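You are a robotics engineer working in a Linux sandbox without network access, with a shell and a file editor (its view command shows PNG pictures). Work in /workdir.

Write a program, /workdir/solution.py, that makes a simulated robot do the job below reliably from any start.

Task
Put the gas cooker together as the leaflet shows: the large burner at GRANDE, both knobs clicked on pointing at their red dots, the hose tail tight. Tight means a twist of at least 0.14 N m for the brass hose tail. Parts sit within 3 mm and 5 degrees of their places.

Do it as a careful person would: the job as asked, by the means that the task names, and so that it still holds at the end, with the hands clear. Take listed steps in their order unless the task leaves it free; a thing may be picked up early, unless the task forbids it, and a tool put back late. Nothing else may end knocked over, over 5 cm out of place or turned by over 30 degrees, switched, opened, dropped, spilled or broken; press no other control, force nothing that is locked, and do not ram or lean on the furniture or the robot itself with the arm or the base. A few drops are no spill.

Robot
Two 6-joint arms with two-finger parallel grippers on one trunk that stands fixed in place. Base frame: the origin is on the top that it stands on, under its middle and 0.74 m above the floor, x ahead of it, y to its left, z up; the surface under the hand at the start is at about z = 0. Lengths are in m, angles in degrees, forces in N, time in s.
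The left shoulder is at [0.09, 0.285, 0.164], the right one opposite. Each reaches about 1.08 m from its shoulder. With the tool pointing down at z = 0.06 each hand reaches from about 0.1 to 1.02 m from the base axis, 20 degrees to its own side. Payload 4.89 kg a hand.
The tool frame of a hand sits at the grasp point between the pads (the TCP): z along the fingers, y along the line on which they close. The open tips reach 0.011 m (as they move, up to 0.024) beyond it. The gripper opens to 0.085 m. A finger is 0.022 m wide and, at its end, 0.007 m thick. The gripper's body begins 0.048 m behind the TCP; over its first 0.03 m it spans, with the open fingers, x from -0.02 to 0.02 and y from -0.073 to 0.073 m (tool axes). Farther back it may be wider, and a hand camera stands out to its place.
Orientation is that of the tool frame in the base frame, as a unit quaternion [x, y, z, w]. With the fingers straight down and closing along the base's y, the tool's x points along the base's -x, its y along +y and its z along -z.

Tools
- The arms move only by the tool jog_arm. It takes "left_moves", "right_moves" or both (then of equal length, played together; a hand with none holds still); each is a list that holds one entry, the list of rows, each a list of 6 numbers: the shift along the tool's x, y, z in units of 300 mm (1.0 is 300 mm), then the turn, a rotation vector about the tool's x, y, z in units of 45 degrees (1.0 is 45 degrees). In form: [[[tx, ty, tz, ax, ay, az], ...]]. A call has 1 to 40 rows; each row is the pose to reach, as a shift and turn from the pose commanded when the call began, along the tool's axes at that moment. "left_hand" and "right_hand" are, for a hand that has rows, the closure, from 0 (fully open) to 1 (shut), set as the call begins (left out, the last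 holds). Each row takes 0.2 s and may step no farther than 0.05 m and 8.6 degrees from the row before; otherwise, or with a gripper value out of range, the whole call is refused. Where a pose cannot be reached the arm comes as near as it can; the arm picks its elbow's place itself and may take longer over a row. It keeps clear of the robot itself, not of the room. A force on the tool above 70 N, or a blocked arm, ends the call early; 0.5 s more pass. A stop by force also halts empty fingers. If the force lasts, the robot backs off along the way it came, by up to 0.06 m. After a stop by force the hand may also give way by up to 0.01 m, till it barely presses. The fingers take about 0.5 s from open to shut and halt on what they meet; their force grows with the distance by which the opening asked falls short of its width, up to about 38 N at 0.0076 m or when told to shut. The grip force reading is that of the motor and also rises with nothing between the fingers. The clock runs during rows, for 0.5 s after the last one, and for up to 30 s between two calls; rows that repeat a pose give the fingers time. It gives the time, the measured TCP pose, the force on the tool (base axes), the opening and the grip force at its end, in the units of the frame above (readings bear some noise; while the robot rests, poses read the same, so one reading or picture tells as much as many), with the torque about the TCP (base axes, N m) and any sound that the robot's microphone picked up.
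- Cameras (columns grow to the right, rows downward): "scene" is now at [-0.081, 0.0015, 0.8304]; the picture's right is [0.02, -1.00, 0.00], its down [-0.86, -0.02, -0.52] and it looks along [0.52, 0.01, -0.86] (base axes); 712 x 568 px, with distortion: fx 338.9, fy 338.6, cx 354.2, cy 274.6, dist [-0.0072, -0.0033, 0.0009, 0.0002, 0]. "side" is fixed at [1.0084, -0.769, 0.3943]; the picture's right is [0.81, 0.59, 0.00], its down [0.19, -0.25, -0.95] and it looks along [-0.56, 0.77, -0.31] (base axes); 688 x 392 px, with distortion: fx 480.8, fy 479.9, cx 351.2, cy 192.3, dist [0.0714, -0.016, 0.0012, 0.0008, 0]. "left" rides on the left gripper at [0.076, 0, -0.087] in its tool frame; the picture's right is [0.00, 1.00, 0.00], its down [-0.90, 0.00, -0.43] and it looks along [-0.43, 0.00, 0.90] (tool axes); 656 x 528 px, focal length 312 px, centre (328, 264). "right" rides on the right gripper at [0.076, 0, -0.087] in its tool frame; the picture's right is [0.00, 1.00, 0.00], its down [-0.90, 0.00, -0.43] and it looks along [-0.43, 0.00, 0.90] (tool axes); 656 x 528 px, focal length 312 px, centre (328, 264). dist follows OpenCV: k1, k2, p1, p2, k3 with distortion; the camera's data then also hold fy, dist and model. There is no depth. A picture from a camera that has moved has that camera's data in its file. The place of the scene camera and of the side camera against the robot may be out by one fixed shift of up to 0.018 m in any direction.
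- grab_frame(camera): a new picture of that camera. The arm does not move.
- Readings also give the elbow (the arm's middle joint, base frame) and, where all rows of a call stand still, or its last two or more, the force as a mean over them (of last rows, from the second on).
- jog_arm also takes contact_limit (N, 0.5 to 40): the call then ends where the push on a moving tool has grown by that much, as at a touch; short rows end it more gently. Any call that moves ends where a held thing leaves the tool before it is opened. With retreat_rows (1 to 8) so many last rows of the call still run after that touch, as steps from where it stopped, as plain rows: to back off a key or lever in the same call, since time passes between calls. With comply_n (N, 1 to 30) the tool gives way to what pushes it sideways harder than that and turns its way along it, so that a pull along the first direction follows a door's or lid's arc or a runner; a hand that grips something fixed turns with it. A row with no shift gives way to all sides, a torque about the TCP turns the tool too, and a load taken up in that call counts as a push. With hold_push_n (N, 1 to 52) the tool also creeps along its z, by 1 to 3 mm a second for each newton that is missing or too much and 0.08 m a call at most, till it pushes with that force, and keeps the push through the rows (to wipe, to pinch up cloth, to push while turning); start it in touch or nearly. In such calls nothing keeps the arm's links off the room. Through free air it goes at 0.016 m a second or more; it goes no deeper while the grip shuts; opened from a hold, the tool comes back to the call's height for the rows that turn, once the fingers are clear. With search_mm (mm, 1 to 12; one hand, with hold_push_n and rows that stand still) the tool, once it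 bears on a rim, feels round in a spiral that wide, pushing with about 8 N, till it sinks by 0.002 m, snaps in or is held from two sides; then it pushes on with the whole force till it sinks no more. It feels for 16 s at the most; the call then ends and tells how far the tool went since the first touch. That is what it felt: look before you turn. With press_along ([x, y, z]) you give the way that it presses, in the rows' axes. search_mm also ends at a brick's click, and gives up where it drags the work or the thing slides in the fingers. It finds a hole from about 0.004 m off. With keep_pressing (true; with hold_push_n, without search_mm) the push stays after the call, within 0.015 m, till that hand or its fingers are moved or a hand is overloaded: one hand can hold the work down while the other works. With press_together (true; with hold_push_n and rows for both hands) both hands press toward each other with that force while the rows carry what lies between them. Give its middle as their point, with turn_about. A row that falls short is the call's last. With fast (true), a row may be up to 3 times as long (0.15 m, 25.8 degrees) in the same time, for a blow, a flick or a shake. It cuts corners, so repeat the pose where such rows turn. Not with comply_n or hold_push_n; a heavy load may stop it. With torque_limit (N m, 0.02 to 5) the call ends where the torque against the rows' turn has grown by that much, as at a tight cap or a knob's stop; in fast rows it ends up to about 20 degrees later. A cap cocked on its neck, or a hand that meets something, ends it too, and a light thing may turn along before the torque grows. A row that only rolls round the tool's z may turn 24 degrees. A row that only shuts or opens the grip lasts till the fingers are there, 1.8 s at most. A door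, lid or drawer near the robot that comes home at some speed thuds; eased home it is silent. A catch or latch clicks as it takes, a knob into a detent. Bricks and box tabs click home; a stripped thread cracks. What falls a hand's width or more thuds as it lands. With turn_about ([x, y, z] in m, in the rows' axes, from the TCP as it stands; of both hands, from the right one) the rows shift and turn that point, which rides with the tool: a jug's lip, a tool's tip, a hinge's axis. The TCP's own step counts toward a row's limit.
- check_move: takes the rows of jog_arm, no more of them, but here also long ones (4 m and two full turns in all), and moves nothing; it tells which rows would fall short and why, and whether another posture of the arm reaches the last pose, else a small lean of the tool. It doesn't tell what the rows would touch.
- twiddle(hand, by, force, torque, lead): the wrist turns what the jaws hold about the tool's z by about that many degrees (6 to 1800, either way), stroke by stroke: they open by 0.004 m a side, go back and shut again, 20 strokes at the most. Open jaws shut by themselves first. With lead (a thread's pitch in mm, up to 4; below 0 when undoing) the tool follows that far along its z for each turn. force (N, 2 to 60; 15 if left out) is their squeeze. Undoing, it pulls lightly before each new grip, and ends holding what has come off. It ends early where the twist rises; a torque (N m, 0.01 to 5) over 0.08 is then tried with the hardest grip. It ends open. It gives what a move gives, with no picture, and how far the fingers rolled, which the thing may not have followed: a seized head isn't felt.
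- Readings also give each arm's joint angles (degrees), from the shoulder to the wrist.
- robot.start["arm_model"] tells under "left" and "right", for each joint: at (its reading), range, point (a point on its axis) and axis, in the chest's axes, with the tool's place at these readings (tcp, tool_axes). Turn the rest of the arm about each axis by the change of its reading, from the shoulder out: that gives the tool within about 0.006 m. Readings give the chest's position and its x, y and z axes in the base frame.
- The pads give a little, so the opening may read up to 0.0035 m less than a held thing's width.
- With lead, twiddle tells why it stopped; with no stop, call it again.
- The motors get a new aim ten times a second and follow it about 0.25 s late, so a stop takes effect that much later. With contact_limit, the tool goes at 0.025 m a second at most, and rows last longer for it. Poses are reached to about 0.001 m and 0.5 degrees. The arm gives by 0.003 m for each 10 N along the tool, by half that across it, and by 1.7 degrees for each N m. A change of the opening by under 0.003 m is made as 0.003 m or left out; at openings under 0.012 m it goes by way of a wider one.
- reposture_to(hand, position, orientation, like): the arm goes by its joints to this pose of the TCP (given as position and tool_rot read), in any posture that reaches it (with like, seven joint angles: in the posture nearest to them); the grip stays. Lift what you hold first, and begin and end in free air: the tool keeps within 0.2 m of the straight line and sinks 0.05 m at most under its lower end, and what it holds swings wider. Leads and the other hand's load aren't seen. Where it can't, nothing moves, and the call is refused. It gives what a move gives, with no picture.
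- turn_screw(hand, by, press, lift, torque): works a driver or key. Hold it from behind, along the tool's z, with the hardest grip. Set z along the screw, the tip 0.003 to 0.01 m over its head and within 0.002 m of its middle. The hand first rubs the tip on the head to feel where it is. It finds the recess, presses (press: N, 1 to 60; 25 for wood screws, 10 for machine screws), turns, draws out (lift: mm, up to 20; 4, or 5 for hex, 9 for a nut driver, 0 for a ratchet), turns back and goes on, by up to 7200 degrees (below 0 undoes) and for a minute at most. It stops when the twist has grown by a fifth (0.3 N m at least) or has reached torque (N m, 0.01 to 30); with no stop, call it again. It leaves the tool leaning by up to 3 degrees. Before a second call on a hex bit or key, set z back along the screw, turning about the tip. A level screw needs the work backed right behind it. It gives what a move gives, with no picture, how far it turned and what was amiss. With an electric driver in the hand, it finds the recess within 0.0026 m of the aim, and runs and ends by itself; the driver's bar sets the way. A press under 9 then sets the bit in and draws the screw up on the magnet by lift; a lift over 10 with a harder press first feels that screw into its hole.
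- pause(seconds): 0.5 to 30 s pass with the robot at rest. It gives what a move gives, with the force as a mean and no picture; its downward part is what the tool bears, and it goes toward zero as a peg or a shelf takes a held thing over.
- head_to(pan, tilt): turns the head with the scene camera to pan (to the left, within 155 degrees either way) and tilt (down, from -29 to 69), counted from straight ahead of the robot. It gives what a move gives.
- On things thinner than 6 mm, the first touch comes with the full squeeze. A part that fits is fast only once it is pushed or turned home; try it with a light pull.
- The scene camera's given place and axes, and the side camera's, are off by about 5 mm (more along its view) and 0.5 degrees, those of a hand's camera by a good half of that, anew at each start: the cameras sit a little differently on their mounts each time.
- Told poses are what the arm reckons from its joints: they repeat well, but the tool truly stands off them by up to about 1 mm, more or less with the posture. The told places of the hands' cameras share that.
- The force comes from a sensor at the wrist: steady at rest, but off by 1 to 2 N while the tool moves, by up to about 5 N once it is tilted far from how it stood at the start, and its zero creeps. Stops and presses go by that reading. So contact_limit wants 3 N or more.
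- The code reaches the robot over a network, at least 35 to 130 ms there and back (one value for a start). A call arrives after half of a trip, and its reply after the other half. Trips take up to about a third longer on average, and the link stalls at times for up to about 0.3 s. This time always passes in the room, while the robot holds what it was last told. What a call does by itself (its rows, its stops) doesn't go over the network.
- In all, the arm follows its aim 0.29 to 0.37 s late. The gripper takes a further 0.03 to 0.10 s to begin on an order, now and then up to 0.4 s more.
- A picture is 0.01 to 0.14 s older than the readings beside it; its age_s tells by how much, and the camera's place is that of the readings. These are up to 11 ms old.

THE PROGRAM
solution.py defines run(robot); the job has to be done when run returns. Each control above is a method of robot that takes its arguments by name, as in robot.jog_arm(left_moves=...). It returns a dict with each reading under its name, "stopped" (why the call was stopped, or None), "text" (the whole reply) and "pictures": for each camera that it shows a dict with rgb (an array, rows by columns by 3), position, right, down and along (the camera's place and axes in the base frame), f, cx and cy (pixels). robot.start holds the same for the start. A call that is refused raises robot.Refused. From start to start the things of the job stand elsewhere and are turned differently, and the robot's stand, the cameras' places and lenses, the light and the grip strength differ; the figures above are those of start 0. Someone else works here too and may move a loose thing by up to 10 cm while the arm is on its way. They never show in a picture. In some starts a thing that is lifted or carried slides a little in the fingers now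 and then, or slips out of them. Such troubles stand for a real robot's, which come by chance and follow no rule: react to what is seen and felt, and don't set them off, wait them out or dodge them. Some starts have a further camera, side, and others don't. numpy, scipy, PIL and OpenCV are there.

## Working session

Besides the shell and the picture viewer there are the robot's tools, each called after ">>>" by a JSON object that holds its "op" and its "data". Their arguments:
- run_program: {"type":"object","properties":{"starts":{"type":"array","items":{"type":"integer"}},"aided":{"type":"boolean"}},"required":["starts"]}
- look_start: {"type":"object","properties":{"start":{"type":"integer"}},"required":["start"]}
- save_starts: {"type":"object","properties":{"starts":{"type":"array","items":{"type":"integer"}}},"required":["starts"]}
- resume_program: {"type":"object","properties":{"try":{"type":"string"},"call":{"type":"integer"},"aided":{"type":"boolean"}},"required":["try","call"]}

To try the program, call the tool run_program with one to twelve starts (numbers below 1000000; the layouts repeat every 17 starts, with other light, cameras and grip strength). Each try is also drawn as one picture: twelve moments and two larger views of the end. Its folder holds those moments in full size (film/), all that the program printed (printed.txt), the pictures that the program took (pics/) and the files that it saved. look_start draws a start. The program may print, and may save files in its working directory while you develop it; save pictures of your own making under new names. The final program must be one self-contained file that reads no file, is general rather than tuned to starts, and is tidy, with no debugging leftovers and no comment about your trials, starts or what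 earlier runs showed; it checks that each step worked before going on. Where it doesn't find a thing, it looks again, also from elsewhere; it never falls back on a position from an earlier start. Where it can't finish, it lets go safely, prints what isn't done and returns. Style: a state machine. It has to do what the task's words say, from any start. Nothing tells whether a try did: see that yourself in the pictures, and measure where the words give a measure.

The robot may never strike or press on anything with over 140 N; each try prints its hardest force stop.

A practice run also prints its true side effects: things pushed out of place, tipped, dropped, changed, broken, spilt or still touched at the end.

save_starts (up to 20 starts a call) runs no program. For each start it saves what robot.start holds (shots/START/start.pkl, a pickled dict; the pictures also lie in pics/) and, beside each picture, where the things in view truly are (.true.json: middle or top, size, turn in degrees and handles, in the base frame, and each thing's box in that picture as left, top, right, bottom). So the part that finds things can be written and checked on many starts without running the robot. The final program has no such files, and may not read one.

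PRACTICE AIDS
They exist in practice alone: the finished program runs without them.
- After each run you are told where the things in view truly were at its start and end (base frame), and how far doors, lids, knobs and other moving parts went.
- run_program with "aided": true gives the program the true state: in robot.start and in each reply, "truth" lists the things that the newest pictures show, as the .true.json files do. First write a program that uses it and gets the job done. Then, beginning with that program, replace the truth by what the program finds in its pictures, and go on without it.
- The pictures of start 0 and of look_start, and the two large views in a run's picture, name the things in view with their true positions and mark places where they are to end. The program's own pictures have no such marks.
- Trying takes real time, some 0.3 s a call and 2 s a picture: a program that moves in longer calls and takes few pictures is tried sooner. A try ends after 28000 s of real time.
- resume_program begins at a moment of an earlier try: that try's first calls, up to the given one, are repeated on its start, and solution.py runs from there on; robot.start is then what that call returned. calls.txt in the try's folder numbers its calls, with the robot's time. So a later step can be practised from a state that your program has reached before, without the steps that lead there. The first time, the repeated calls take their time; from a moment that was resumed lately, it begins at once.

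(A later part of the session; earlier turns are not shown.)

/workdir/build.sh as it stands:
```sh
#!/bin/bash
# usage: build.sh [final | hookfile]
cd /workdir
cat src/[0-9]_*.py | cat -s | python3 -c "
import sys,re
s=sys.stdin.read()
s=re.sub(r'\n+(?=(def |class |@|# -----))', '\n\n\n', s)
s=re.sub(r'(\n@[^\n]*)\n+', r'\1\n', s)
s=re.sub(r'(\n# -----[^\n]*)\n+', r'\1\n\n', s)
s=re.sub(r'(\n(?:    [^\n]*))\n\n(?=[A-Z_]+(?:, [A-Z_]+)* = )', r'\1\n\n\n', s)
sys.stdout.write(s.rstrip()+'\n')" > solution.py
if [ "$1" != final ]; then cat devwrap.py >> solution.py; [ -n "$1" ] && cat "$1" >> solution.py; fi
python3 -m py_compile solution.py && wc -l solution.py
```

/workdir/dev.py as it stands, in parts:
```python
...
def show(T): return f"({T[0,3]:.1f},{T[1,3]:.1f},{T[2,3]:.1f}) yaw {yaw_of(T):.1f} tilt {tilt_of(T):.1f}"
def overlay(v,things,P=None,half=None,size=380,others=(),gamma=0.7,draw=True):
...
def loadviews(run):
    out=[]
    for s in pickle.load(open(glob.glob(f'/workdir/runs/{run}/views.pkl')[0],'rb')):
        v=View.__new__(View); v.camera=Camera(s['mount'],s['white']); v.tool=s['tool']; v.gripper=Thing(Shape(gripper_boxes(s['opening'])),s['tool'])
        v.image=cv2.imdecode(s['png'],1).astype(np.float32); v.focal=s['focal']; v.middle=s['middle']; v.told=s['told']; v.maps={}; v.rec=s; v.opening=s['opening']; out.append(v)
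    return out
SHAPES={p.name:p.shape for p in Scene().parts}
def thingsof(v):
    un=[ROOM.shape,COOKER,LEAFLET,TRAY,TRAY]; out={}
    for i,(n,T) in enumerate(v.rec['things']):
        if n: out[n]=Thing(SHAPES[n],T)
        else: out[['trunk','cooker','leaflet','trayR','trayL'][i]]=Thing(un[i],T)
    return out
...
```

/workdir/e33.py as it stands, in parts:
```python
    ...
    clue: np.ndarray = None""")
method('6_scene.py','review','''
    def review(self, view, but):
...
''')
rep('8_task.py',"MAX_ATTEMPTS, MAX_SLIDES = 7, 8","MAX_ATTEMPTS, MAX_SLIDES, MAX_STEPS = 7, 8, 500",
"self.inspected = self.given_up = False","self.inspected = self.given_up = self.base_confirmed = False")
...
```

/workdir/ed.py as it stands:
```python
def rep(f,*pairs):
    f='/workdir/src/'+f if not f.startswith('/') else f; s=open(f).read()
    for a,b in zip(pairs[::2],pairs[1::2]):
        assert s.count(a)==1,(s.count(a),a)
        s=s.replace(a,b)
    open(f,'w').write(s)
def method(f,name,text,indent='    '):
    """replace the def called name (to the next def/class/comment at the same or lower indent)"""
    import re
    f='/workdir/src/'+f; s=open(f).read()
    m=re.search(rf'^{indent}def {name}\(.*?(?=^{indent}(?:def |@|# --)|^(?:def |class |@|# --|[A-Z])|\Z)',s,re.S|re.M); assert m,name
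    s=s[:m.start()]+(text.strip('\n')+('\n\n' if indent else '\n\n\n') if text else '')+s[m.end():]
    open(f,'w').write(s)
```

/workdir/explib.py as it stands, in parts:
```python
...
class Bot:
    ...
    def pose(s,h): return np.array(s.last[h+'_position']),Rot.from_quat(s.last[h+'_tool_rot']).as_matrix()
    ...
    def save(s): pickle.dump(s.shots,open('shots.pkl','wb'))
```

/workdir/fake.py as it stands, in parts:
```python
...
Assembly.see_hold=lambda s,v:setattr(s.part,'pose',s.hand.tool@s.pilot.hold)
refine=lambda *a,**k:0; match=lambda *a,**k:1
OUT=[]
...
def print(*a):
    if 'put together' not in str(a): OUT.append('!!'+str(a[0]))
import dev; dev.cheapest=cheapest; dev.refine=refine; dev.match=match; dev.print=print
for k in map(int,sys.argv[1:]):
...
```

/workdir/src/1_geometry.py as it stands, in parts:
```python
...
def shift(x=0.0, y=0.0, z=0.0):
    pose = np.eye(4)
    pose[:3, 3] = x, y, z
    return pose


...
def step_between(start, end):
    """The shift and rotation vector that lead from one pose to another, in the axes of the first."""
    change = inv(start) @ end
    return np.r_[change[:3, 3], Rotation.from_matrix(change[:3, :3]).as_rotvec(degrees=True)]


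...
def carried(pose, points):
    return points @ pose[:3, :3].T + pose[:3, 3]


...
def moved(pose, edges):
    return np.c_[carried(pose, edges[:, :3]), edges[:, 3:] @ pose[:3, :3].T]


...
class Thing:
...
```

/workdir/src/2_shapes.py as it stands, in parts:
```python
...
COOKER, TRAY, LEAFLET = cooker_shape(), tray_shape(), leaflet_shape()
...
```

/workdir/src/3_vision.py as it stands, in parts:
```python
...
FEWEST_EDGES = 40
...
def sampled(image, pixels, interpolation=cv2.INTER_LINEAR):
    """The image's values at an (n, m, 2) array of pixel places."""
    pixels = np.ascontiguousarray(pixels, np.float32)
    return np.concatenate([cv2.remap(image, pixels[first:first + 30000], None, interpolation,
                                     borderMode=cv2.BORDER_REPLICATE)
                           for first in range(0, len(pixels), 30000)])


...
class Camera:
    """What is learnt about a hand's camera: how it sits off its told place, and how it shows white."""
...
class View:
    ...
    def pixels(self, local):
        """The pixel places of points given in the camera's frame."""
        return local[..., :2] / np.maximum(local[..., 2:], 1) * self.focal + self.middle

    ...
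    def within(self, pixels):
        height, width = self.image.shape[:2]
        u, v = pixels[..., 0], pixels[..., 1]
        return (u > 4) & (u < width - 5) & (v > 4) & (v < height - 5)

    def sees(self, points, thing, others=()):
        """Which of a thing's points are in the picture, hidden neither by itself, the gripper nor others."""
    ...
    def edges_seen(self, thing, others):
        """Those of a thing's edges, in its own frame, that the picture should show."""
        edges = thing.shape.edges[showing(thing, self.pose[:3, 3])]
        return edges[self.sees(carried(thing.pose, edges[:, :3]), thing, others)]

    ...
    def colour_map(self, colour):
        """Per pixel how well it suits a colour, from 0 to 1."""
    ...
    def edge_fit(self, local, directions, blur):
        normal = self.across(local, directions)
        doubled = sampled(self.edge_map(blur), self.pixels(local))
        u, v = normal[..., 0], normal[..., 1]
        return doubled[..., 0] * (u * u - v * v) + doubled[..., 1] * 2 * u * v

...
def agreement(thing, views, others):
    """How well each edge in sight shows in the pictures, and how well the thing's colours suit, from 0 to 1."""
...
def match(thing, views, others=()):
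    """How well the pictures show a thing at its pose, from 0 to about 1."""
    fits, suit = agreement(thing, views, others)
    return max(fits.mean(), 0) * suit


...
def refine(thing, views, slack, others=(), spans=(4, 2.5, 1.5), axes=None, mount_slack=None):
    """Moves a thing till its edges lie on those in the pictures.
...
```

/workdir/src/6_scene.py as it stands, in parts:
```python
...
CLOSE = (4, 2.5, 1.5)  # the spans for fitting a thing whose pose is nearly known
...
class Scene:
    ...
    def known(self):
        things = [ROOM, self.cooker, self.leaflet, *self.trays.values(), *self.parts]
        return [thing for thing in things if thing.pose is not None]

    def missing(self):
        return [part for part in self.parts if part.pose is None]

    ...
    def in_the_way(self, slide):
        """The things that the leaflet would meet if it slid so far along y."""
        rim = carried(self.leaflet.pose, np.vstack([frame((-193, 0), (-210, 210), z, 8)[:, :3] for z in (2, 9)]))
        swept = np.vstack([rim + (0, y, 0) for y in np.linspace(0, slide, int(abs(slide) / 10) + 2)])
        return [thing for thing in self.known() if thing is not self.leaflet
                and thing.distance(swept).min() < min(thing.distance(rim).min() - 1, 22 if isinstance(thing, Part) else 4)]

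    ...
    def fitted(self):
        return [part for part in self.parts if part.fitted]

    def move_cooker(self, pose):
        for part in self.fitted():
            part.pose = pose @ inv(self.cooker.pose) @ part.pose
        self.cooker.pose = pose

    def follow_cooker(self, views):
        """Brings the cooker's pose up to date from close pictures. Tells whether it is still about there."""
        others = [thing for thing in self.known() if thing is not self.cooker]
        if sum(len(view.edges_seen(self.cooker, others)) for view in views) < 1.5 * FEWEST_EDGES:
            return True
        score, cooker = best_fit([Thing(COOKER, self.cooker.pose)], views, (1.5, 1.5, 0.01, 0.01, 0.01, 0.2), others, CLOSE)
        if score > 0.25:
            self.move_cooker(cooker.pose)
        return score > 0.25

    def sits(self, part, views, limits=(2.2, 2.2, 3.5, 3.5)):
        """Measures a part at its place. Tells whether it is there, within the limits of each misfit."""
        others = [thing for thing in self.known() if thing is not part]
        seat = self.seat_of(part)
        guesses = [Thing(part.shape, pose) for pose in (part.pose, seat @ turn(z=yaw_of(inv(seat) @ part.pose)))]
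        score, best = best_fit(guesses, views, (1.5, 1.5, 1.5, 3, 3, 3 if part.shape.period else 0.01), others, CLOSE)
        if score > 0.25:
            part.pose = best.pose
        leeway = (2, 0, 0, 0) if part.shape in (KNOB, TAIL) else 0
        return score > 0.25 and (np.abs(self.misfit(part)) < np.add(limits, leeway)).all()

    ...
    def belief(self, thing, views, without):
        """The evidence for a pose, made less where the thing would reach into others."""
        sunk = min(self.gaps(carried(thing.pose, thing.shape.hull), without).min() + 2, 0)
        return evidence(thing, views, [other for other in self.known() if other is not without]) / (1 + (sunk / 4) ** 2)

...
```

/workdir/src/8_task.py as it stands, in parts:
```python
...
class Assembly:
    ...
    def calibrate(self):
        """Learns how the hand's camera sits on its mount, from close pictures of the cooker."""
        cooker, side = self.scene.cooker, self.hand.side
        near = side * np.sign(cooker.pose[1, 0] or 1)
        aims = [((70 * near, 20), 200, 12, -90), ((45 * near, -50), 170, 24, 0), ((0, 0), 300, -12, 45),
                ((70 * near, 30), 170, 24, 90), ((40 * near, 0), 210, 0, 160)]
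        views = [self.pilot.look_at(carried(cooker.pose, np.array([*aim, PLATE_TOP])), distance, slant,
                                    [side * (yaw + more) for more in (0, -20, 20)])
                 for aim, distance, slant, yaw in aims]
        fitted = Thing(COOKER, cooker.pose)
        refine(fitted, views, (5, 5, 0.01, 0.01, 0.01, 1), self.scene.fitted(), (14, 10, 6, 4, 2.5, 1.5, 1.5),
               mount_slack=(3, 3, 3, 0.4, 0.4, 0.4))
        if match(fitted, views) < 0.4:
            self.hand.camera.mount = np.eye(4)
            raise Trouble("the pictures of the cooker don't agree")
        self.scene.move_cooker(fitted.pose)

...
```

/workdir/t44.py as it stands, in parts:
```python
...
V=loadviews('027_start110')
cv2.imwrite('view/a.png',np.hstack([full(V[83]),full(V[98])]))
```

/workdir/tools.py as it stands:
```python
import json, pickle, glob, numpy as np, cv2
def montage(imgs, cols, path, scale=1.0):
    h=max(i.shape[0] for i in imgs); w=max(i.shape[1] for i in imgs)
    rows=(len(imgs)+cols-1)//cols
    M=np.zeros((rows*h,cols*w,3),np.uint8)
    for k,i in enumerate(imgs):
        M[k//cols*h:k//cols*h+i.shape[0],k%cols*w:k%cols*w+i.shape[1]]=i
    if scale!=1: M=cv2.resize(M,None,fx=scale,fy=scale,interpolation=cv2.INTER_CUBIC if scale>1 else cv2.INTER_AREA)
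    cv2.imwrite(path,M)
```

View /workdir/runs/028_start120/film.png

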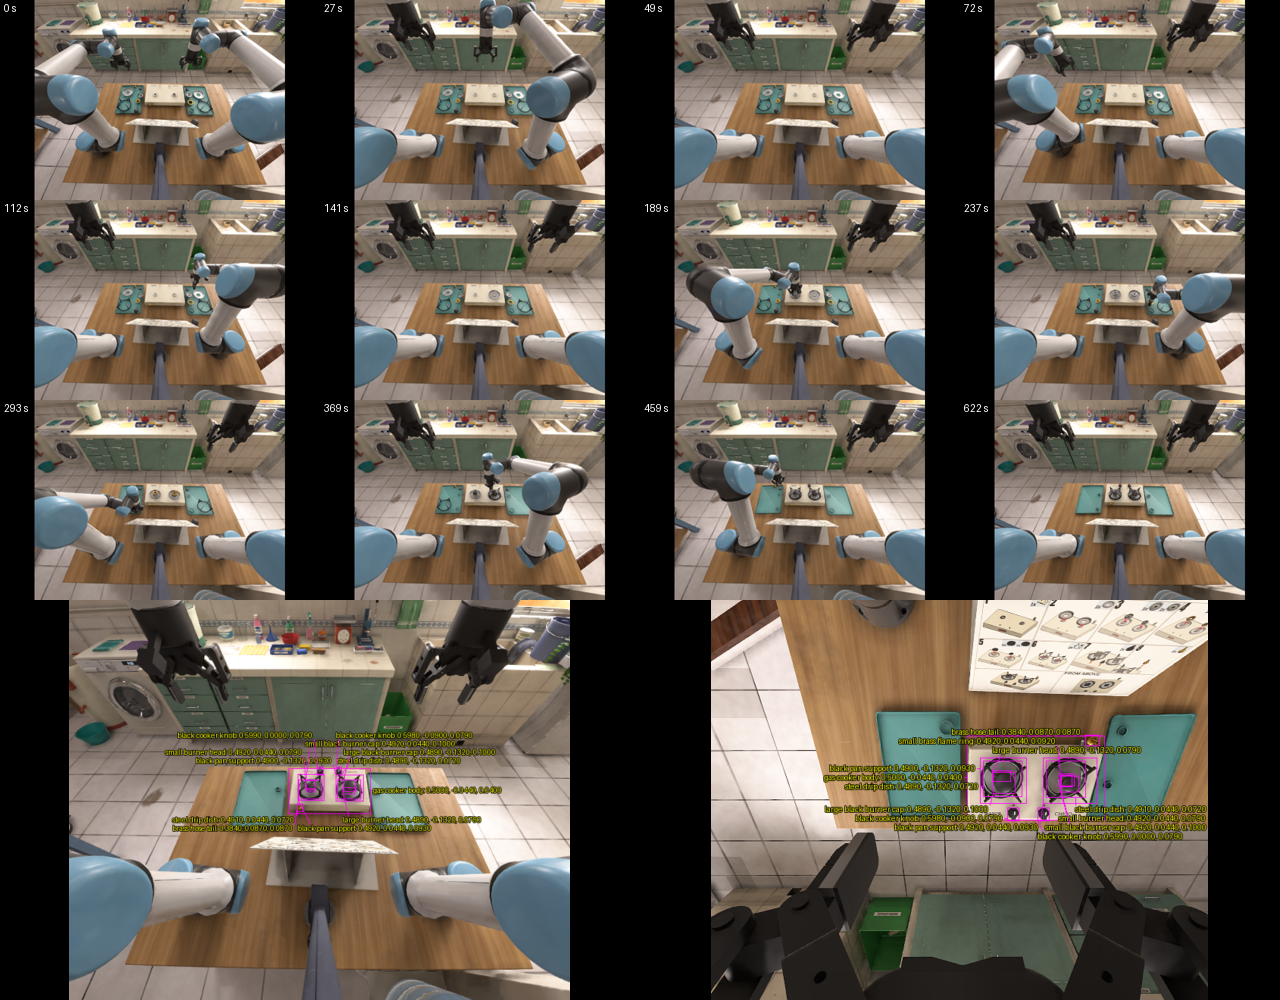

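```bash
cd /workdir; grep -h "  mount" runs/02[578]_start*/log.txt | cut -c1-80 | head -70 | paste - - | cut -c1-150; cat > t45.py <<'E'
from dev import *
V=loadviews('028_start120')
for idx in (range(2,7),range(9,14)):
    views=[V[i] for i in idx]; cam=Camera(np.eye(4),views[0].camera.white)
    for v in views: v.camera=cam
    c=thingsof(views[0])['cooker']; f=Thing(COOKER,c.pose)
    refine(f, views, (5, 5, 0.01, 0.01, 0.01, 1), [], (14, 10, 6, 4, 2.5, 1.5, 1.5), mount_slack=(3, 3, 3, 0.4, 0.4, 0.4))
    fits,suit=agreement(f,views,())
    print(show(c.pose),show(f.pose),step_between(np.eye(4),cam.mount),match(f,views),fits.mean(),suit,[round(match(f,[v]),2) for v in views])
E
python3 t45.py
```

```text
  mount [1.19, 1.0, 2.33, -0.09, 0.16, 0.08] [237.6 228.2 196.6]	  mount [1.54, -0.96, -6.91, -0.07, 0.04, 0.09] [210.5 199.  174.5]
  mount [3.13, -0.17, 2.84, -0.11, 0.05, -0.21] [195.5 187.1 168. ]	  mount [3.26, -0.48, 0.65, -0.34, 0.13, -0.01] [206.5 195.7 175.3]
  mount [1.7, -2.3, 7.55, -0.15, 0.01, 0.16] [194.9 183.4 160. ]	  mount [-2.27, 1.44, 0.99, -0.42, 0.25, -0.08] [220.1 208.  181.8]
  mount [0.24, 0.26, 1.52, -0.19, -0.05, -0.01] [247.  235.9 221.2]	  mount [3.42, 1.39, -1.13, -0.17, 0.38, 0.07] [243.6 235.4 223.1]
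  mount [-2.22, 0.67, 4.55, -0.05, -0.02, -0.04] [191.  187.9 175.4]	  mount [0.67, -2.29, -4.64, 0.11, -0.15, -0.14] [219.9 208.9 191.5]
  mount [-0.72, 3.37, 0.96, -0.15, 0.38, 0.18] [234.4 225.1 204.8]	  mount [0.39, 0.13, -5.83, -0.04, 0.07, -0.23] [254.2 237.  213.1]
  mount [0.8, -0.64, 0.22, -0.43, 0.1, -0.39] [241.2 214.2 185.8]	  mount [-0.96, -0.17, -4.76, -0.4, 0.15, -0.31] [208.9 195.1 173.7]
  mount [1.74, 2.34, -1.79, -0.13, -0.01, -0.04] [175.1 166.9 149.4]	  mount [0.84, 2.61, 4.82, -0.32, 0.06, -0.36] [220.3 209.8 188.6]
  mount [2.76, 2.61, 3.24, -0.11, -0.21, -0.19] [238.5 221.7 193.6]	  mount [0.18, -2.29, -1.72, -0.02, 0.28, 0.13] [240.3 230.9 209.1]
  mount [-0.97, 1.72, -5.03, 0.02, 0.23, 0.07] [209.2 192.6 170.7]	  mount [1.11, 0.17, 2.92, 0.02, 0.02, 0.01] [235.  214.  188.1]
  mount [-1.04, 4.23, 4.56, -0.51, 0.25, -0.36] [185.  183.2 169.2]	  mount [2.44, 2.18, -1.34, -0.2, -0.19, 0.01] [177.4 174.4 157.9]
  mount [1.12, 0.77, 0.29, -0.05, -0.15, -0.02] [238.5 217.4 189.1]	  mount [-1.85, -0.59, -2.87, -0.42, 0.3, -0.26] [232.7 215.3 188.7]
  mount [-0.38, 3.11, 0.86, -0.21, 0.33, 0.05] [234.6 225.2 205. ]	  mount [0.03, 0.13, -5.96, -0.02, 0.17, -0.22] [251.6 233.4 209.9]
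  mount [-0.84, 4.4, 4.32, -0.5, 0.21, -0.45] [184.7 183.4 169.3]	  mount [1.98, 2.25, -1.22, -0.18, -0.11, 0.15] [198.1 194.8 176.3]
  mount [0.15, 1.15, 4.96, -0.3, 0.01, 0.11] [228.6 210.8 185.8]	  mount [-1.55, 2.28, 4.26, -0.15, 0.19, 0.28] [232.6 224.  203.6]
  mount [0.57, 0.67, 1.74, -0.09, 0.01, -0.14] [211.3 189.1 171.7]	  mount [-0.1, -2.11, 5.02, -0.56, 0.07, -0.03] [219.5 207.9 191.5]
  mount [-0.0, 0.31, -0.74, 0.02, 0.04, 0.04] [250.1 212.9 175.5]	  mount [1.01, -1.11, -0.47, -0.18, 0.12, 0.08] [201.4 185.4 159.1]
  mount [3.77, -0.77, -2.39, -0.43, -0.15, 0.06] [194.8 188.4 178.7]	  mount [0.74, -1.06, 7.54, -0.1, 0.29, 0.24] [172.7 166.7 161.5]
  mount [0.76, 0.67, -1.65, 0.14, 0.16, 0.06] [255.  255.  235.7]	  mount [-0.97, -2.17, -4.19, -0.18, -0.25, 0.34] [237.2 228.5 210.3]
  mount [1.51, 2.62, -0.44, -0.15, -0.16, 0.13] [209.6 186.  154.7]	  mount [0.72, 3.27, 5.01, -0.19, 0.27, -0.25] [240.6 217.8 182.2]
  mount [0.25, 3.59, -2.26, 0.07, -0.22, 0.33] [225.3 213.4 190.6]	  mount [2.11, -0.11, 1.65, -0.14, 0.09, -0.03] [222.4 211.9 194.1]
  mount [1.86, 0.82, 2.76, -0.24, 0.19, -0.04] [201.2 182.2 158.8]	  mount [1.94, 0.28, 1.9, -0.17, -0.12, -0.27] [200.1 180.1 155.4]
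  mount [0.48, 1.25, 4.85, -0.28, -0.07, 0.21] [228.5 210.5 185.6]	  mount [-1.56, 2.47, 4.13, -0.12, 0.2, 0.31] [239.3 230.6 209.3]
  mount [-0.91, 3.61, 2.74, -0.39, 0.24, -0.08] [243.  221.2 191.6]	  mount [-3.47, 1.2, 3.8, 0.12, 0.04, -0.13] [231.8 211.9 185.2]
  mount [0.29, 1.86, -0.32, -0.41, 0.37, 0.11] [212.7 209.1 202.9]	  mount [0.6, 3.15, 2.51, -0.6, -0.1, -0.05] [228.3 226.2 224.2]
  mount [-1.05, 3.44, 0.64, -0.06, 0.33, -0.03] [222.2 217.  192.2]	  mount [0.87, -0.01, -4.86, -0.23, -0.09, 0.3] [230.7 223.1 204. ]
  mount [0.38, 1.2, 6.39, 0.09, 0.06, -0.18] [198.2 197.6 194.5]	  mount [-1.14, -0.18, -3.73, 0.27, 0.14, 0.1] [230.5 220.6 207.6]
  mount [-0.43, 0.23, 4.38, -0.32, -0.23, -0.69] [215.1 204.9 186.8]	  mount [-0.7, 3.7, 0.13, -0.2, 0.27, 0.03] [214.6 218.8 210.7]
  mount [-0.94, 1.42, -8.72, 0.22, 0.07, 0.31] [196.5 185.3 161.6]	  mount [3.01, 2.52, 0.88, 0.01, 0.08, 0.24] [228.7 209.  175.9]
  mount [1.54, 3.18, 2.24, 0.2, 0.12, -0.2] [218.7 207.5 196. ]	  mount [-3.0, -2.87, 0.94, 0.05, 0.39, -0.11] [233.8 221.9 210.3]
  mount [1.82, 4.24, 6.83, -0.21, -0.1, -0.07] [219.1 206.7 184.8]	  mount [0.75, 1.81, -1.32, -0.13, 0.12, 0.18] [236.8 229.3 213.5]
  mount [-0.83, 0.27, 4.05, 0.06, -0.21, 0.17] [207.8 194.6 178. ]	  mount [4.4, 0.76, -0.35, -0.26, 0.19, -0.27] [232.7 223.8 208.2]
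  mount [1.63, 3.9, 3.02, -0.04, 0.02, -0.27] [203.8 190.  173.3]	  mount [0.19, 2.31, 1.23, -0.04, 0.24, 0.1] [200.  193.  180.4]
  mount [0.44, 0.35, -1.2, 0.08, 0.14, -0.16] [206.1 198.6 179.6]	  mount [0.0, 2.17, -4.41, 0.23, -0.09, -0.15] [251.6 238.2 216.8]
(509.5,-45.0,0.0) yaw 89.4 tilt 0.0 (516.4,-44.1,0.0) yaw 89.5 tilt 0.0 [-0.94  3.79  2.82 -0.33  0.25 -0.06] 0.34755572470808194 0.722869908347787 0.48079982 [np.float64(0.31), np.float64(0.67), np.float64(0.74), np.float64(0.63), np.float64(0.77)]
(509.7,-45.3,0.0) yaw 89.4 tilt 0.0 (516.3,-44.1,0.0) yaw 89.5 tilt 0.0 [-0.91  3.61  2.74 -0.39  0.24 -0.08] 0.5628628159172867 0.7157889382222488 0.78635305 [np.float64(0.51), np.float64(0.67), np.float64(0.74), np.float64(0.71), np.float64(0.76)]
```

```bash
cd /workdir; cat > t46.py <<'E'
from dev import *
import sys,os
out=[]
for d in sorted(glob.glob('runs/02[78]_start*'))[int(sys.argv[1])::2]:
    if not os.path.exists(d+'/views.pkl'): continue
    V=loadviews(os.path.basename(d))
    for i,v in enumerate(V):
        if v.rec['state'].startswith(('SURVEY','SET','SEEK')): continue
        try: T=thingsof(v)
        except Exception: continue
        for n,t in T.items():
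            if n not in SHAPES: continue
            if norm(t.pose[:3,3]-v.pose[:3,3])>300: continue
            u=v.pixels(carried(inv(v.pose),t.middle))
            if not v.within(u): continue
            others=[o for o in T.values() if o is not t]
            if len(v.edges_seen(t,others))<0.3*(~t.shape.rounded).sum(): continue
            g=Thing(t.shape,t.pose); refine(g,[v],(2,2,1,2,2,3),others,(3,1.5))
            fits,suit=agreement(g,[v],others)
            e=v.pose[:3,3]-t.middle
            crop=overlay(v,[g],size=90,draw=False,gamma=1) if fits.mean()>0.55 and suit<0.6 else None
            out.append((os.path.basename(d),i,n,fits.mean(),suit,np.degrees(np.arccos(e[2]/norm(e))),np.degrees(np.arctan2(e[1],e[0])),crop))
pickle.dump(out,open(f'/tmp/g{sys.argv[1]}.pkl','wb'))
E
python3 t46.py 0 & python3 t46.py 1; wait; cat > t47.py <<'E'
from dev import *
out=pickle.load(open('/tmp/g0.pkl','rb'))+pickle.load(open('/tmp/g1.pkl','rb'))
ims=[]
for k in ('dish','head','ring','cap','support','knob','tail'):
    o=[x for x in out if x[2].endswith(k) and x[3]>0.55]
    print(k,len(o),np.percentile([x[4] for x in o],[0,1,3,10,50]))
    for x in sorted(o,key=lambda x:x[4])[:12]:
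        im=np.zeros((90,90,3),np.uint8)
        if x[7] is not None:
            im=x[7].copy(); cv2.putText(im,f"{x[0][-3:]} {x[4]:.2f} {x[5]:.0f}",(1,10),0,0.35,(0,0,255),1)
        ims.append(im)
cv2.imwrite('view/a.png',np.vstack([np.hstack(ims[i:i+12]) for i in range(0,len(ims),12)]))
E
python3 t47.py
```

```text
dish 538 [0.36 0.61 0.68 0.78 0.97]
head 233 [0.76 0.78 0.78 0.86 1.  ]
ring 323 [0.01 0.71 0.92 1.   1.  ]
cap 325 [0.46 0.73 0.82 0.9  1.  ]
support 333 [0.52 0.65 0.79 0.92 1.  ]
knob 450 [0.31 0.66 0.75 0.89 1.  ]
tail 205 [0.01 0.37 0.52 0.74 0.98]
```

View /workdir/view/a.png

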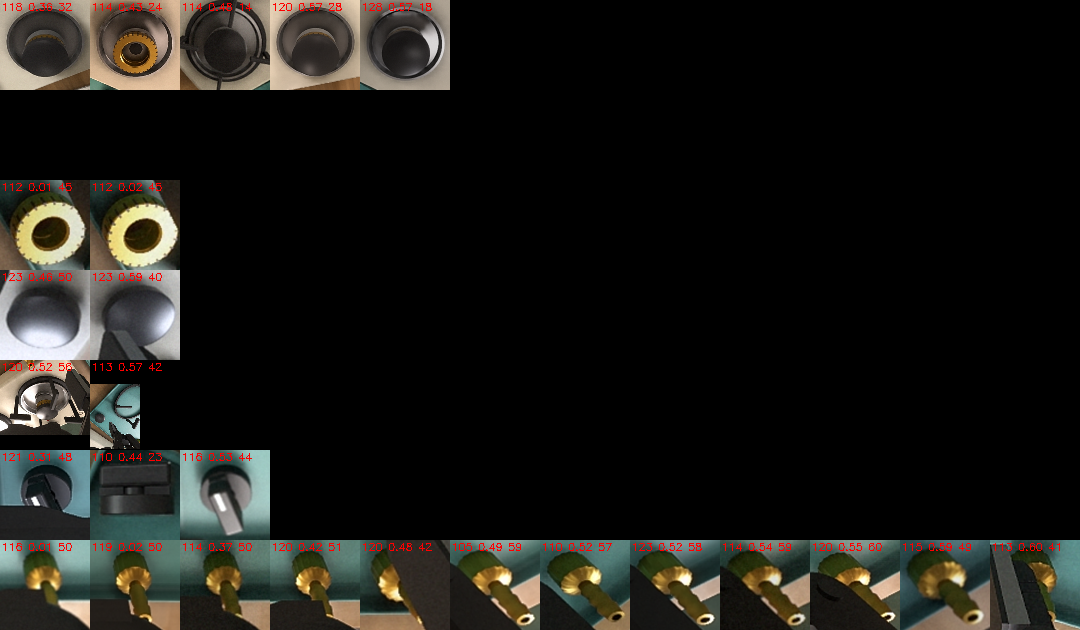

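```bash
cd /workdir; cat > t45.py <<'E'
from dev import *
import sys,os
for d in sorted(glob.glob('runs/02[78]_start*'))[int(sys.argv[1])::2]:
    if not os.path.exists(d+'/views.pkl'): continue
    V=loadviews(os.path.basename(d)); o=[]
    for idx in (range(2,7),range(9,14)):
        views=[V[i] for i in idx]; cam=Camera(np.eye(4),views[0].camera.white)
        for v in views: v.camera=cam
        c=thingsof(views[0])['cooker']; f=Thing(COOKER,c.pose); g=Thing(COOKER,c.pose)
        refine(g, views, (5, 5, 0.01, 0.01, 0.01, 1), [], (14, 10, 6, 4, 2.5, 1.5, 1.5)); bad=agreement(g,views,())[0].mean()
        refine(f, views, (5, 5, 0.01, 0.01, 0.01, 1), [], (14, 10, 6, 4, 2.5, 1.5, 1.5), mount_slack=(3, 3, 3, 0.4, 0.4, 0.4))
        fits,suit=agreement(f,views,()); o+=[fits.mean(),suit,bad]
    print(d[-3:],np.array(o))
E
python3 t45.py 0 > /tmp/a.txt & python3 t45.py 1 >/tmp/b.txt; wait; paste /tmp/a.txt /tmp/b.txt; grep -h "fit cooker" runs/028*/log.txt runs/027_start11[03-9]/log.txt | awk '{print $3}' | sort -n | awk '{a[NR]=$1} END{print a[1],a[2],a[3],a[5],a[10],a[int(NR/20)],a[int(NR/2)],NR}'
```

```text
105 [0.68 0.89 0.24 0.74 0.75 0.31]	110 [0.7  0.98 0.17 0.68 0.99 0.36]
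114 [0.74 0.99 0.72 0.67 1.   0.5 ]	113 [0.72 0.98 0.53 0.68 0.99 0.4 ]
116 [0.71 0.88 0.53 0.71 0.91 0.37]	115 [0.73 1.   0.38 0.64 1.   0.27]
118 [0.73 0.98 0.35 0.7  1.   0.37]	117 [0.73 1.   0.38 0.7  0.99 0.28]
112 [0.72 0.99 0.34 0.68 0.94 0.27]	119 [0.72 0.99 0.31 0.67 1.   0.46]
121 [0.72 1.   0.26 0.7  0.97 0.33]	120 [0.72 0.48 0.23 0.72 0.79 0.23]
123 [0.7  0.74 0.31 0.71 0.94 0.39]	122 [0.69 0.89 0.22 0.68 0.84 0.39]
125 [0.72 1.   0.21 0.68 0.9  0.29]	124 [0.71 0.82 0.37 0.7  0.99 0.35]
127 [0.68 0.97 0.35 0.62 0.92 0.41]	126 [0.72 0.96 0.35 0.72 0.99 0.39]
129 [0.7  0.99 0.22 0.69 1.   0.38]	128 [0.7  0.97 0.39 0.67 1.   0.25]
	130 [0.72 0.98 0.61 0.7  1.   0.39]
0.31 0.33 0.34 0.35 0.38 0.47 0.68 577
```

```bash
cd /workdir; cat > t48.py <<'E'
from dev import *
import sys,os
out=[]
for d in sorted(glob.glob('runs/02[78]_start*'))[int(sys.argv[1])::2]:
    if not os.path.exists(d+'/views.pkl'): continue
    V=loadviews(os.path.basename(d))
    for i,v in enumerate(V):
        if not v.rec['state'].startswith(('CHECK','SET')): continue
        T=thingsof(V[i+1] if i+1<len(V) and v.rec['state'].startswith('CHECK') else v); c=T['cooker']; others=[o for o in T.values() if o is not c]
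        r=[]
        for dx in (0,12):
            g=Thing(COOKER,shift(dx,dx/2)@c.pose); refine(g,[v],(1.5, 1.5, 0.01, 0.01, 0.01, 0.2), others, CLOSE)
            fits,suit=agreement(g,[v],others); r+=[fits.mean(),suit]
        if len(fits)>=60: out.append((*r,len(fits),int(d[-3:]),i))
    del V
np.save(f'/tmp/g{sys.argv[1]}.npy',out)
E
python3 t48.py 0 & python3 t48.py 1; wait; python3 -c "
import numpy as np
np.set_printoptions(precision=2,suppress=True)
a=np.r_[np.load('/tmp/g0.npy'),np.load('/tmp/g1.npy')]
print(len(a)); print(np.percentile(a[:,:4],[0,1,5,50,95,99,100],axis=0)); print(a[a[:,0].argsort()[:6]]); print(a[(a[:,0]*a[:,1]).argsort()[:6]])"
```

```text
559
[[ 0.    0.   -0.07  0.29]
 [ 0.39  0.5  -0.04  0.33]
 [ 0.48  0.72 -0.02  0.41]
 [ 0.7   1.    0.04  0.68]
 [ 0.84  1.    0.14  1.  ]
 [ 0.87  1.    0.19  1.  ]
 [ 0.95  1.    0.24  1.  ]]
[[  0.     0.     0.05   0.5   91.   130.    68.  ]
 [  0.     0.    -0.01   0.49 111.   123.    86.  ]
 [  0.     0.     0.08   0.4   61.   121.    72.  ]
 [  0.36   1.     0.15   0.46  75.   112.    78.  ]
 [  0.38   0.99   0.04   0.6  232.   115.    24.  ]
 [  0.39   0.87  -0.01   0.43 251.   122.    28.  ]]
[[  0.     0.     0.08   0.4   61.   121.    72.  ]
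 [  0.     0.    -0.01   0.49 111.   123.    86.  ]
 [  0.     0.     0.05   0.5   91.   130.    68.  ]
 [  0.55   0.5    0.07   0.49 408.   105.    22.  ]
 [  0.4    0.74   0.17   0.8  168.   129.    25.  ]
 [  0.64   0.51   0.05   1.   169.   123.    40.  ]]
```

```bash
cd /workdir; cat > e34.py <<'E'
from ed import *
method('3_vision.py','agreement','''
def edge_fits(thing, views, others):
    """How well each edge in sight shows in the pictures, up to 1; a single 0 if they are too few to tell."""
    fits = []
    for view in views:
        local = moved(inv(view.pose) @ thing.pose, view.edges_seen(thing, others))[None]
        fits += list(view.edge_fit(local[..., :3], local[..., 3:], 1.0)[0]) if local.size else []
    return np.array(fits if len(fits) >= min(0.15 * (~thing.shape.rounded).sum(), FEWEST_EDGES) else [0.0])


def colour_fit(thing, views, others):
    """How well the pictures' colours suit a thing at its pose, from 0 to about 1."""
    suits = [[] for _ in thing.shape.spots]
    for view in views:
        for suit, (colour, points) in zip(suits, thing.shape.spots):
            points = carried(thing.pose, points)
            pixels = view.pixels(carried(inv(view.pose), points))[None]
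            suit += list(sampled(view.colour_map(colour), pixels)[0, view.sees(points, thing, others)])
    return np.mean([np.mean(suit) for suit in suits if suit] or [0.0]) / thing.shape.clarity
''',indent='')
rep('3_vision.py',"""    fits, suit = agreement(thing, views, others)
    return max(fits.mean(), 0) * suit
""","""    return max(edge_fits(thing, views, others).mean(), 0) * colour_fit(thing, views, others)
""","""    fits, suit = agreement(thing, views, others)
    return (fits - 0.2).sum() * suit
""","""    return (edge_fits(thing, views, others) - 0.2).sum() * colour_fit(thing, views, others)
""")
method('6_scene.py','follow_cooker','''
    def follow_cooker(self, views):
        """Brings the cooker's pose up to date from close pictures. Tells whether it is still about there."""
        cooker, others = Thing(COOKER, self.cooker.pose), self.besides(self.cooker)
        if sum(len(view.edges_seen(cooker, others)) for view in views) < 1.5 * FEWEST_EDGES:
            return True
        refine(cooker, views, (1.5, 1.5, 0.01, 0.01, 0.01, 0.2), others, CLOSE)
        there = edge_fits(cooker, views, others).mean() > 0.26
        if there:
            self.move_cooker(cooker.pose)
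        return there
''')
rep('6_scene.py',"""    def missing(self):""","""    def besides(self, one):
        return [thing for thing in self.known() if thing is not one]

    def missing(self):""")
s=open('src/6_scene.py').read()
s=s.replace("[thing for thing in self.known() if thing is not part]","self.besides(part)").replace("[other for other in self.known() if other is not without]","self.besides(without)")
open('src/6_scene.py','w').write(s)
rep('6_scene.py',"""        return [thing for thing in self.known() if thing is not self.leaflet
                and thing.distance""","""        return [thing for thing in self.besides(self.leaflet)
                if thing.distance""")
rep('8_task.py',"if match(fitted, views) < 0.4:","if edge_fits(fitted, views, self.scene.fitted()).mean() < 0.45:")
rep('/workdir/fake.py',"match=lambda *a,**k:1","edge_fits=lambda *a,**k:np.ones(1)","dev.match=match","dev.edge_fits=edge_fits")
E
python3 e34.py && ./build.sh final && python3 -m pyflakes solution.py; awk 'length>120' solution.py | wc -l;  awk 'length>120 {print FNR": "length}' solution.py | tr '\n' ' '; cat src/1_geometry.py | sed -n 30,190p
```

```text
1942 solution.py
30
256: 127 264: 126 690: 123 747: 124 761: 123 863: 129 865: 121 866: 127 871: 121 872: 123 874: 127 981: 123 994: 122 1058: 122 1079: 121 1093: 122 1126: 128 1133: 128 1141: 134 1324: 123 1332: 123 1334: 121 1340: 122 1389: 132 1394: 131 1428: 129 1437: 128 1788: 121 1821: 123 1872: 123     pose[:3, :3] = cv2.Rodrigues(np.radians([x, y, z]))[0]
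    return pose


def step(six):
    return shift(*six[:3]) @ turn(*six[3:])


def step_between(start, end):
    """The shift and rotation vector that lead from one pose to another, in the axes of the first."""
    change = inv(start) @ end
    return np.r_[change[:3, 3], Rotation.from_matrix(change[:3, :3]).as_rotvec(degrees=True)]


def line(start, end, spacing=8.0):
    """Poses in close steps on the straight way from one pose to another."""
    change = step_between(start, end)
    count = int(np.ceil(max(norm(change[:3]) / spacing, norm(change[3:]) / 2) - 0.001))
    return [start @ step(change * k / count) for k in range(1, count + 1)]


def carried(pose, points):
    return points @ pose[:3, :3].T + pose[:3, 3]


def yaw_of(pose):
    return np.degrees(np.arctan2(pose[1, 0] - pose[0, 1], pose[0, 0] + pose[1, 1]))


def tilt_of(pose):
    return np.degrees(np.arccos(np.clip(pose[2, 2], -1, 1)))


def levelled(pose):
    return shift(*pose[:3, 3]) @ turn(z=yaw_of(pose))


def apart(first, second):
    return norm(first[:3, 3] - second[:3, 3])


def wrapped(angle, period=360):
    return (angle + period / 2) % period - period / 2


class Box:
    """A box between the given limits along the axes of a pose."""

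    def __init__(self, x, y, z, pose=np.eye(4)):
        limits = np.sort(np.array([x, y, z], float))
        self.half = (limits[:, 1] - limits[:, 0]) / 2
        self.pose = pose @ shift(*limits.mean(1))
        self.inward = inv(self.pose)

    def distance(self, points):
        over = np.abs(carried(self.inward, points)) - self.half
        x, y, z = np.moveaxis(over, -1, 0)
        outside = np.maximum(x, 0) ** 2 + np.maximum(y, 0) ** 2 + np.maximum(z, 0) ** 2
        return np.sqrt(outside) + np.minimum(np.maximum(np.maximum(x, y), z), 0)

    def skin(self, spacing):
        """Points all over the surface."""
        axes = [np.linspace(-half, half, int(np.ceil(2 * half / spacing)) + 1) for half in self.half]
        points = np.array(list(itertools.product(*axes)))
        return carried(self.pose, points[np.isclose(np.abs(points), self.half).any(1)])


class Lathe:
    """A solid of revolution about an upright axis, given by its outline of (radius, height) corners."""

    CELL = 0.125
    MARGIN = 8.0

    def __init__(self, outline, at=(0, 0)):
        outline = np.array(outline, float)
        self.at = at
        self.low = np.array([-self.MARGIN, outline[:, 1].min() - self.MARGIN])
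        self.high = outline.max(0) + self.MARGIN
        outline[outline[:, 0] == 0, 0] = -self.MARGIN
        filled = np.zeros(((self.high - self.low) / self.CELL).astype(int)[::-1] + 2, np.uint8)
        cv2.fillPoly(filled, [np.round((outline - self.low) / self.CELL).astype(np.int32)], 1)
        outside, inside = (cv2.distanceTransform(mask, cv2.DIST_L2, 0) for mask in (1 - filled, filled))
        self.table = (outside - np.maximum(inside - 1, 0)) * self.CELL

    def distance(self, points):
        r, z = np.hypot(points[..., 0] - self.at[0], points[..., 1] - self.at[1]), points[..., 2]
        near_r, near_z = np.minimum(r, self.high[0]), np.clip(z, self.low[1], self.high[1])
        rows = ((near_z - self.low[1]) / self.CELL + 0.5).astype(int)
        columns = ((near_r - self.low[0]) / self.CELL + 0.5).astype(int)
        return self.table[rows, columns] + np.hypot(r - near_r, z - near_z)


def circle(r, z, at=(0, 0), spacing=2.5):
    """Edge points of a level circle, each row a place and a direction."""
    angle = np.linspace(0, 2 * np.pi, int(np.clip(2 * np.pi * r / spacing, 16, 80)), endpoint=False)
    cos, sin, zero = np.cos(angle), np.sin(angle), 0 * angle
    return np.c_[at[0] + r * cos, at[1] + r * sin, z + zero, -sin, cos, zero]


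def segment(start, end, spacing=2.5):
    """Edge points of a straight line, each row a place and a direction."""
    start, end = np.array(start, float), np.array(end, float)
    count = max(2, round(norm(end - start) / spacing))
    places = start + (end - start) * (np.arange(count)[:, None] + 0.5) / count
    return np.c_[places, np.tile((end - start) / norm(end - start), (count, 1))]


def frame(x, y, z, spacing=2.5, corner=0.0):
    """Edge points of a level rectangle, without its corners."""
    lengthwise = [segment((x[0] + corner, side, z), (x[1] - corner, side, z), spacing) for side in y]
    crosswise = [segment((side, y[0] + corner, z), (side, y[1] - corner, z), spacing) for side in x]
    return np.vstack(lengthwise + crosswise)


def flanks(r, z, spacing=2.5):
    """Edge points of lines all round an upright cylinder, between two heights."""
    return np.vstack([segment((x, y, z[0]), (x, y, z[1]), spacing) for x, y, _ in dots(r, 0, int(7 * np.sqrt(r)))])


def moved(pose, edges):
    return np.c_[carried(pose, edges[:, :3]), edges[:, 3:] @ pose[:3, :3].T]


def dots(r, z, count=8, at=(0, 0)):
    angle = np.linspace(0, 2 * np.pi, count, endpoint=False)
    return np.c_[at[0] + r * np.cos(angle), at[1] + r * np.sin(angle), z + 0 * angle]


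class Shape:
    """What a kind of thing fills (solids) and how it looks (edges, and spots of known colours).

    The outline holds rounded edges, which show only against the background.
    """

    def __init__(self, solids, edges=(), spots=(), period=0, outline=np.empty((0, 6)), clarity=1.0):
        self.solids = solids
        self.edges = np.vstack([outline, *edges])
        self.rounded = np.arange(len(self.edges)) < len(outline)
        self.spots = [(colour, np.array(points, float)) for colour, points in spots]
        self.period = period  # the least turn about z that shows no change; 0 for a round thing
        self.clarity = clarity  # less than 1 where glints spoil its looks
        self.size = norm(self.edges[:, :3], axis=1).max(initial=0)
        self.hull = self.edges[~self.rounded, :3][::2]
        self.middle = np.array([0, 0, self.edges[:, 2].max(initial=0) / 2])

    def distance(self, points):
        return np.min([solid.distance(points) for solid in self.solids], axis=0)


@dataclass(eq=False)
class Thing:
    shape: Shape
    pose: np.ndarray = None

    def distance(self, points):
        return self.shape.distance(carried(inv(self.pose), points))

    @property
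    def middle(self):
        return carried(self.pose, self.shape.middle)
python3.13: No module named pyflakes
```

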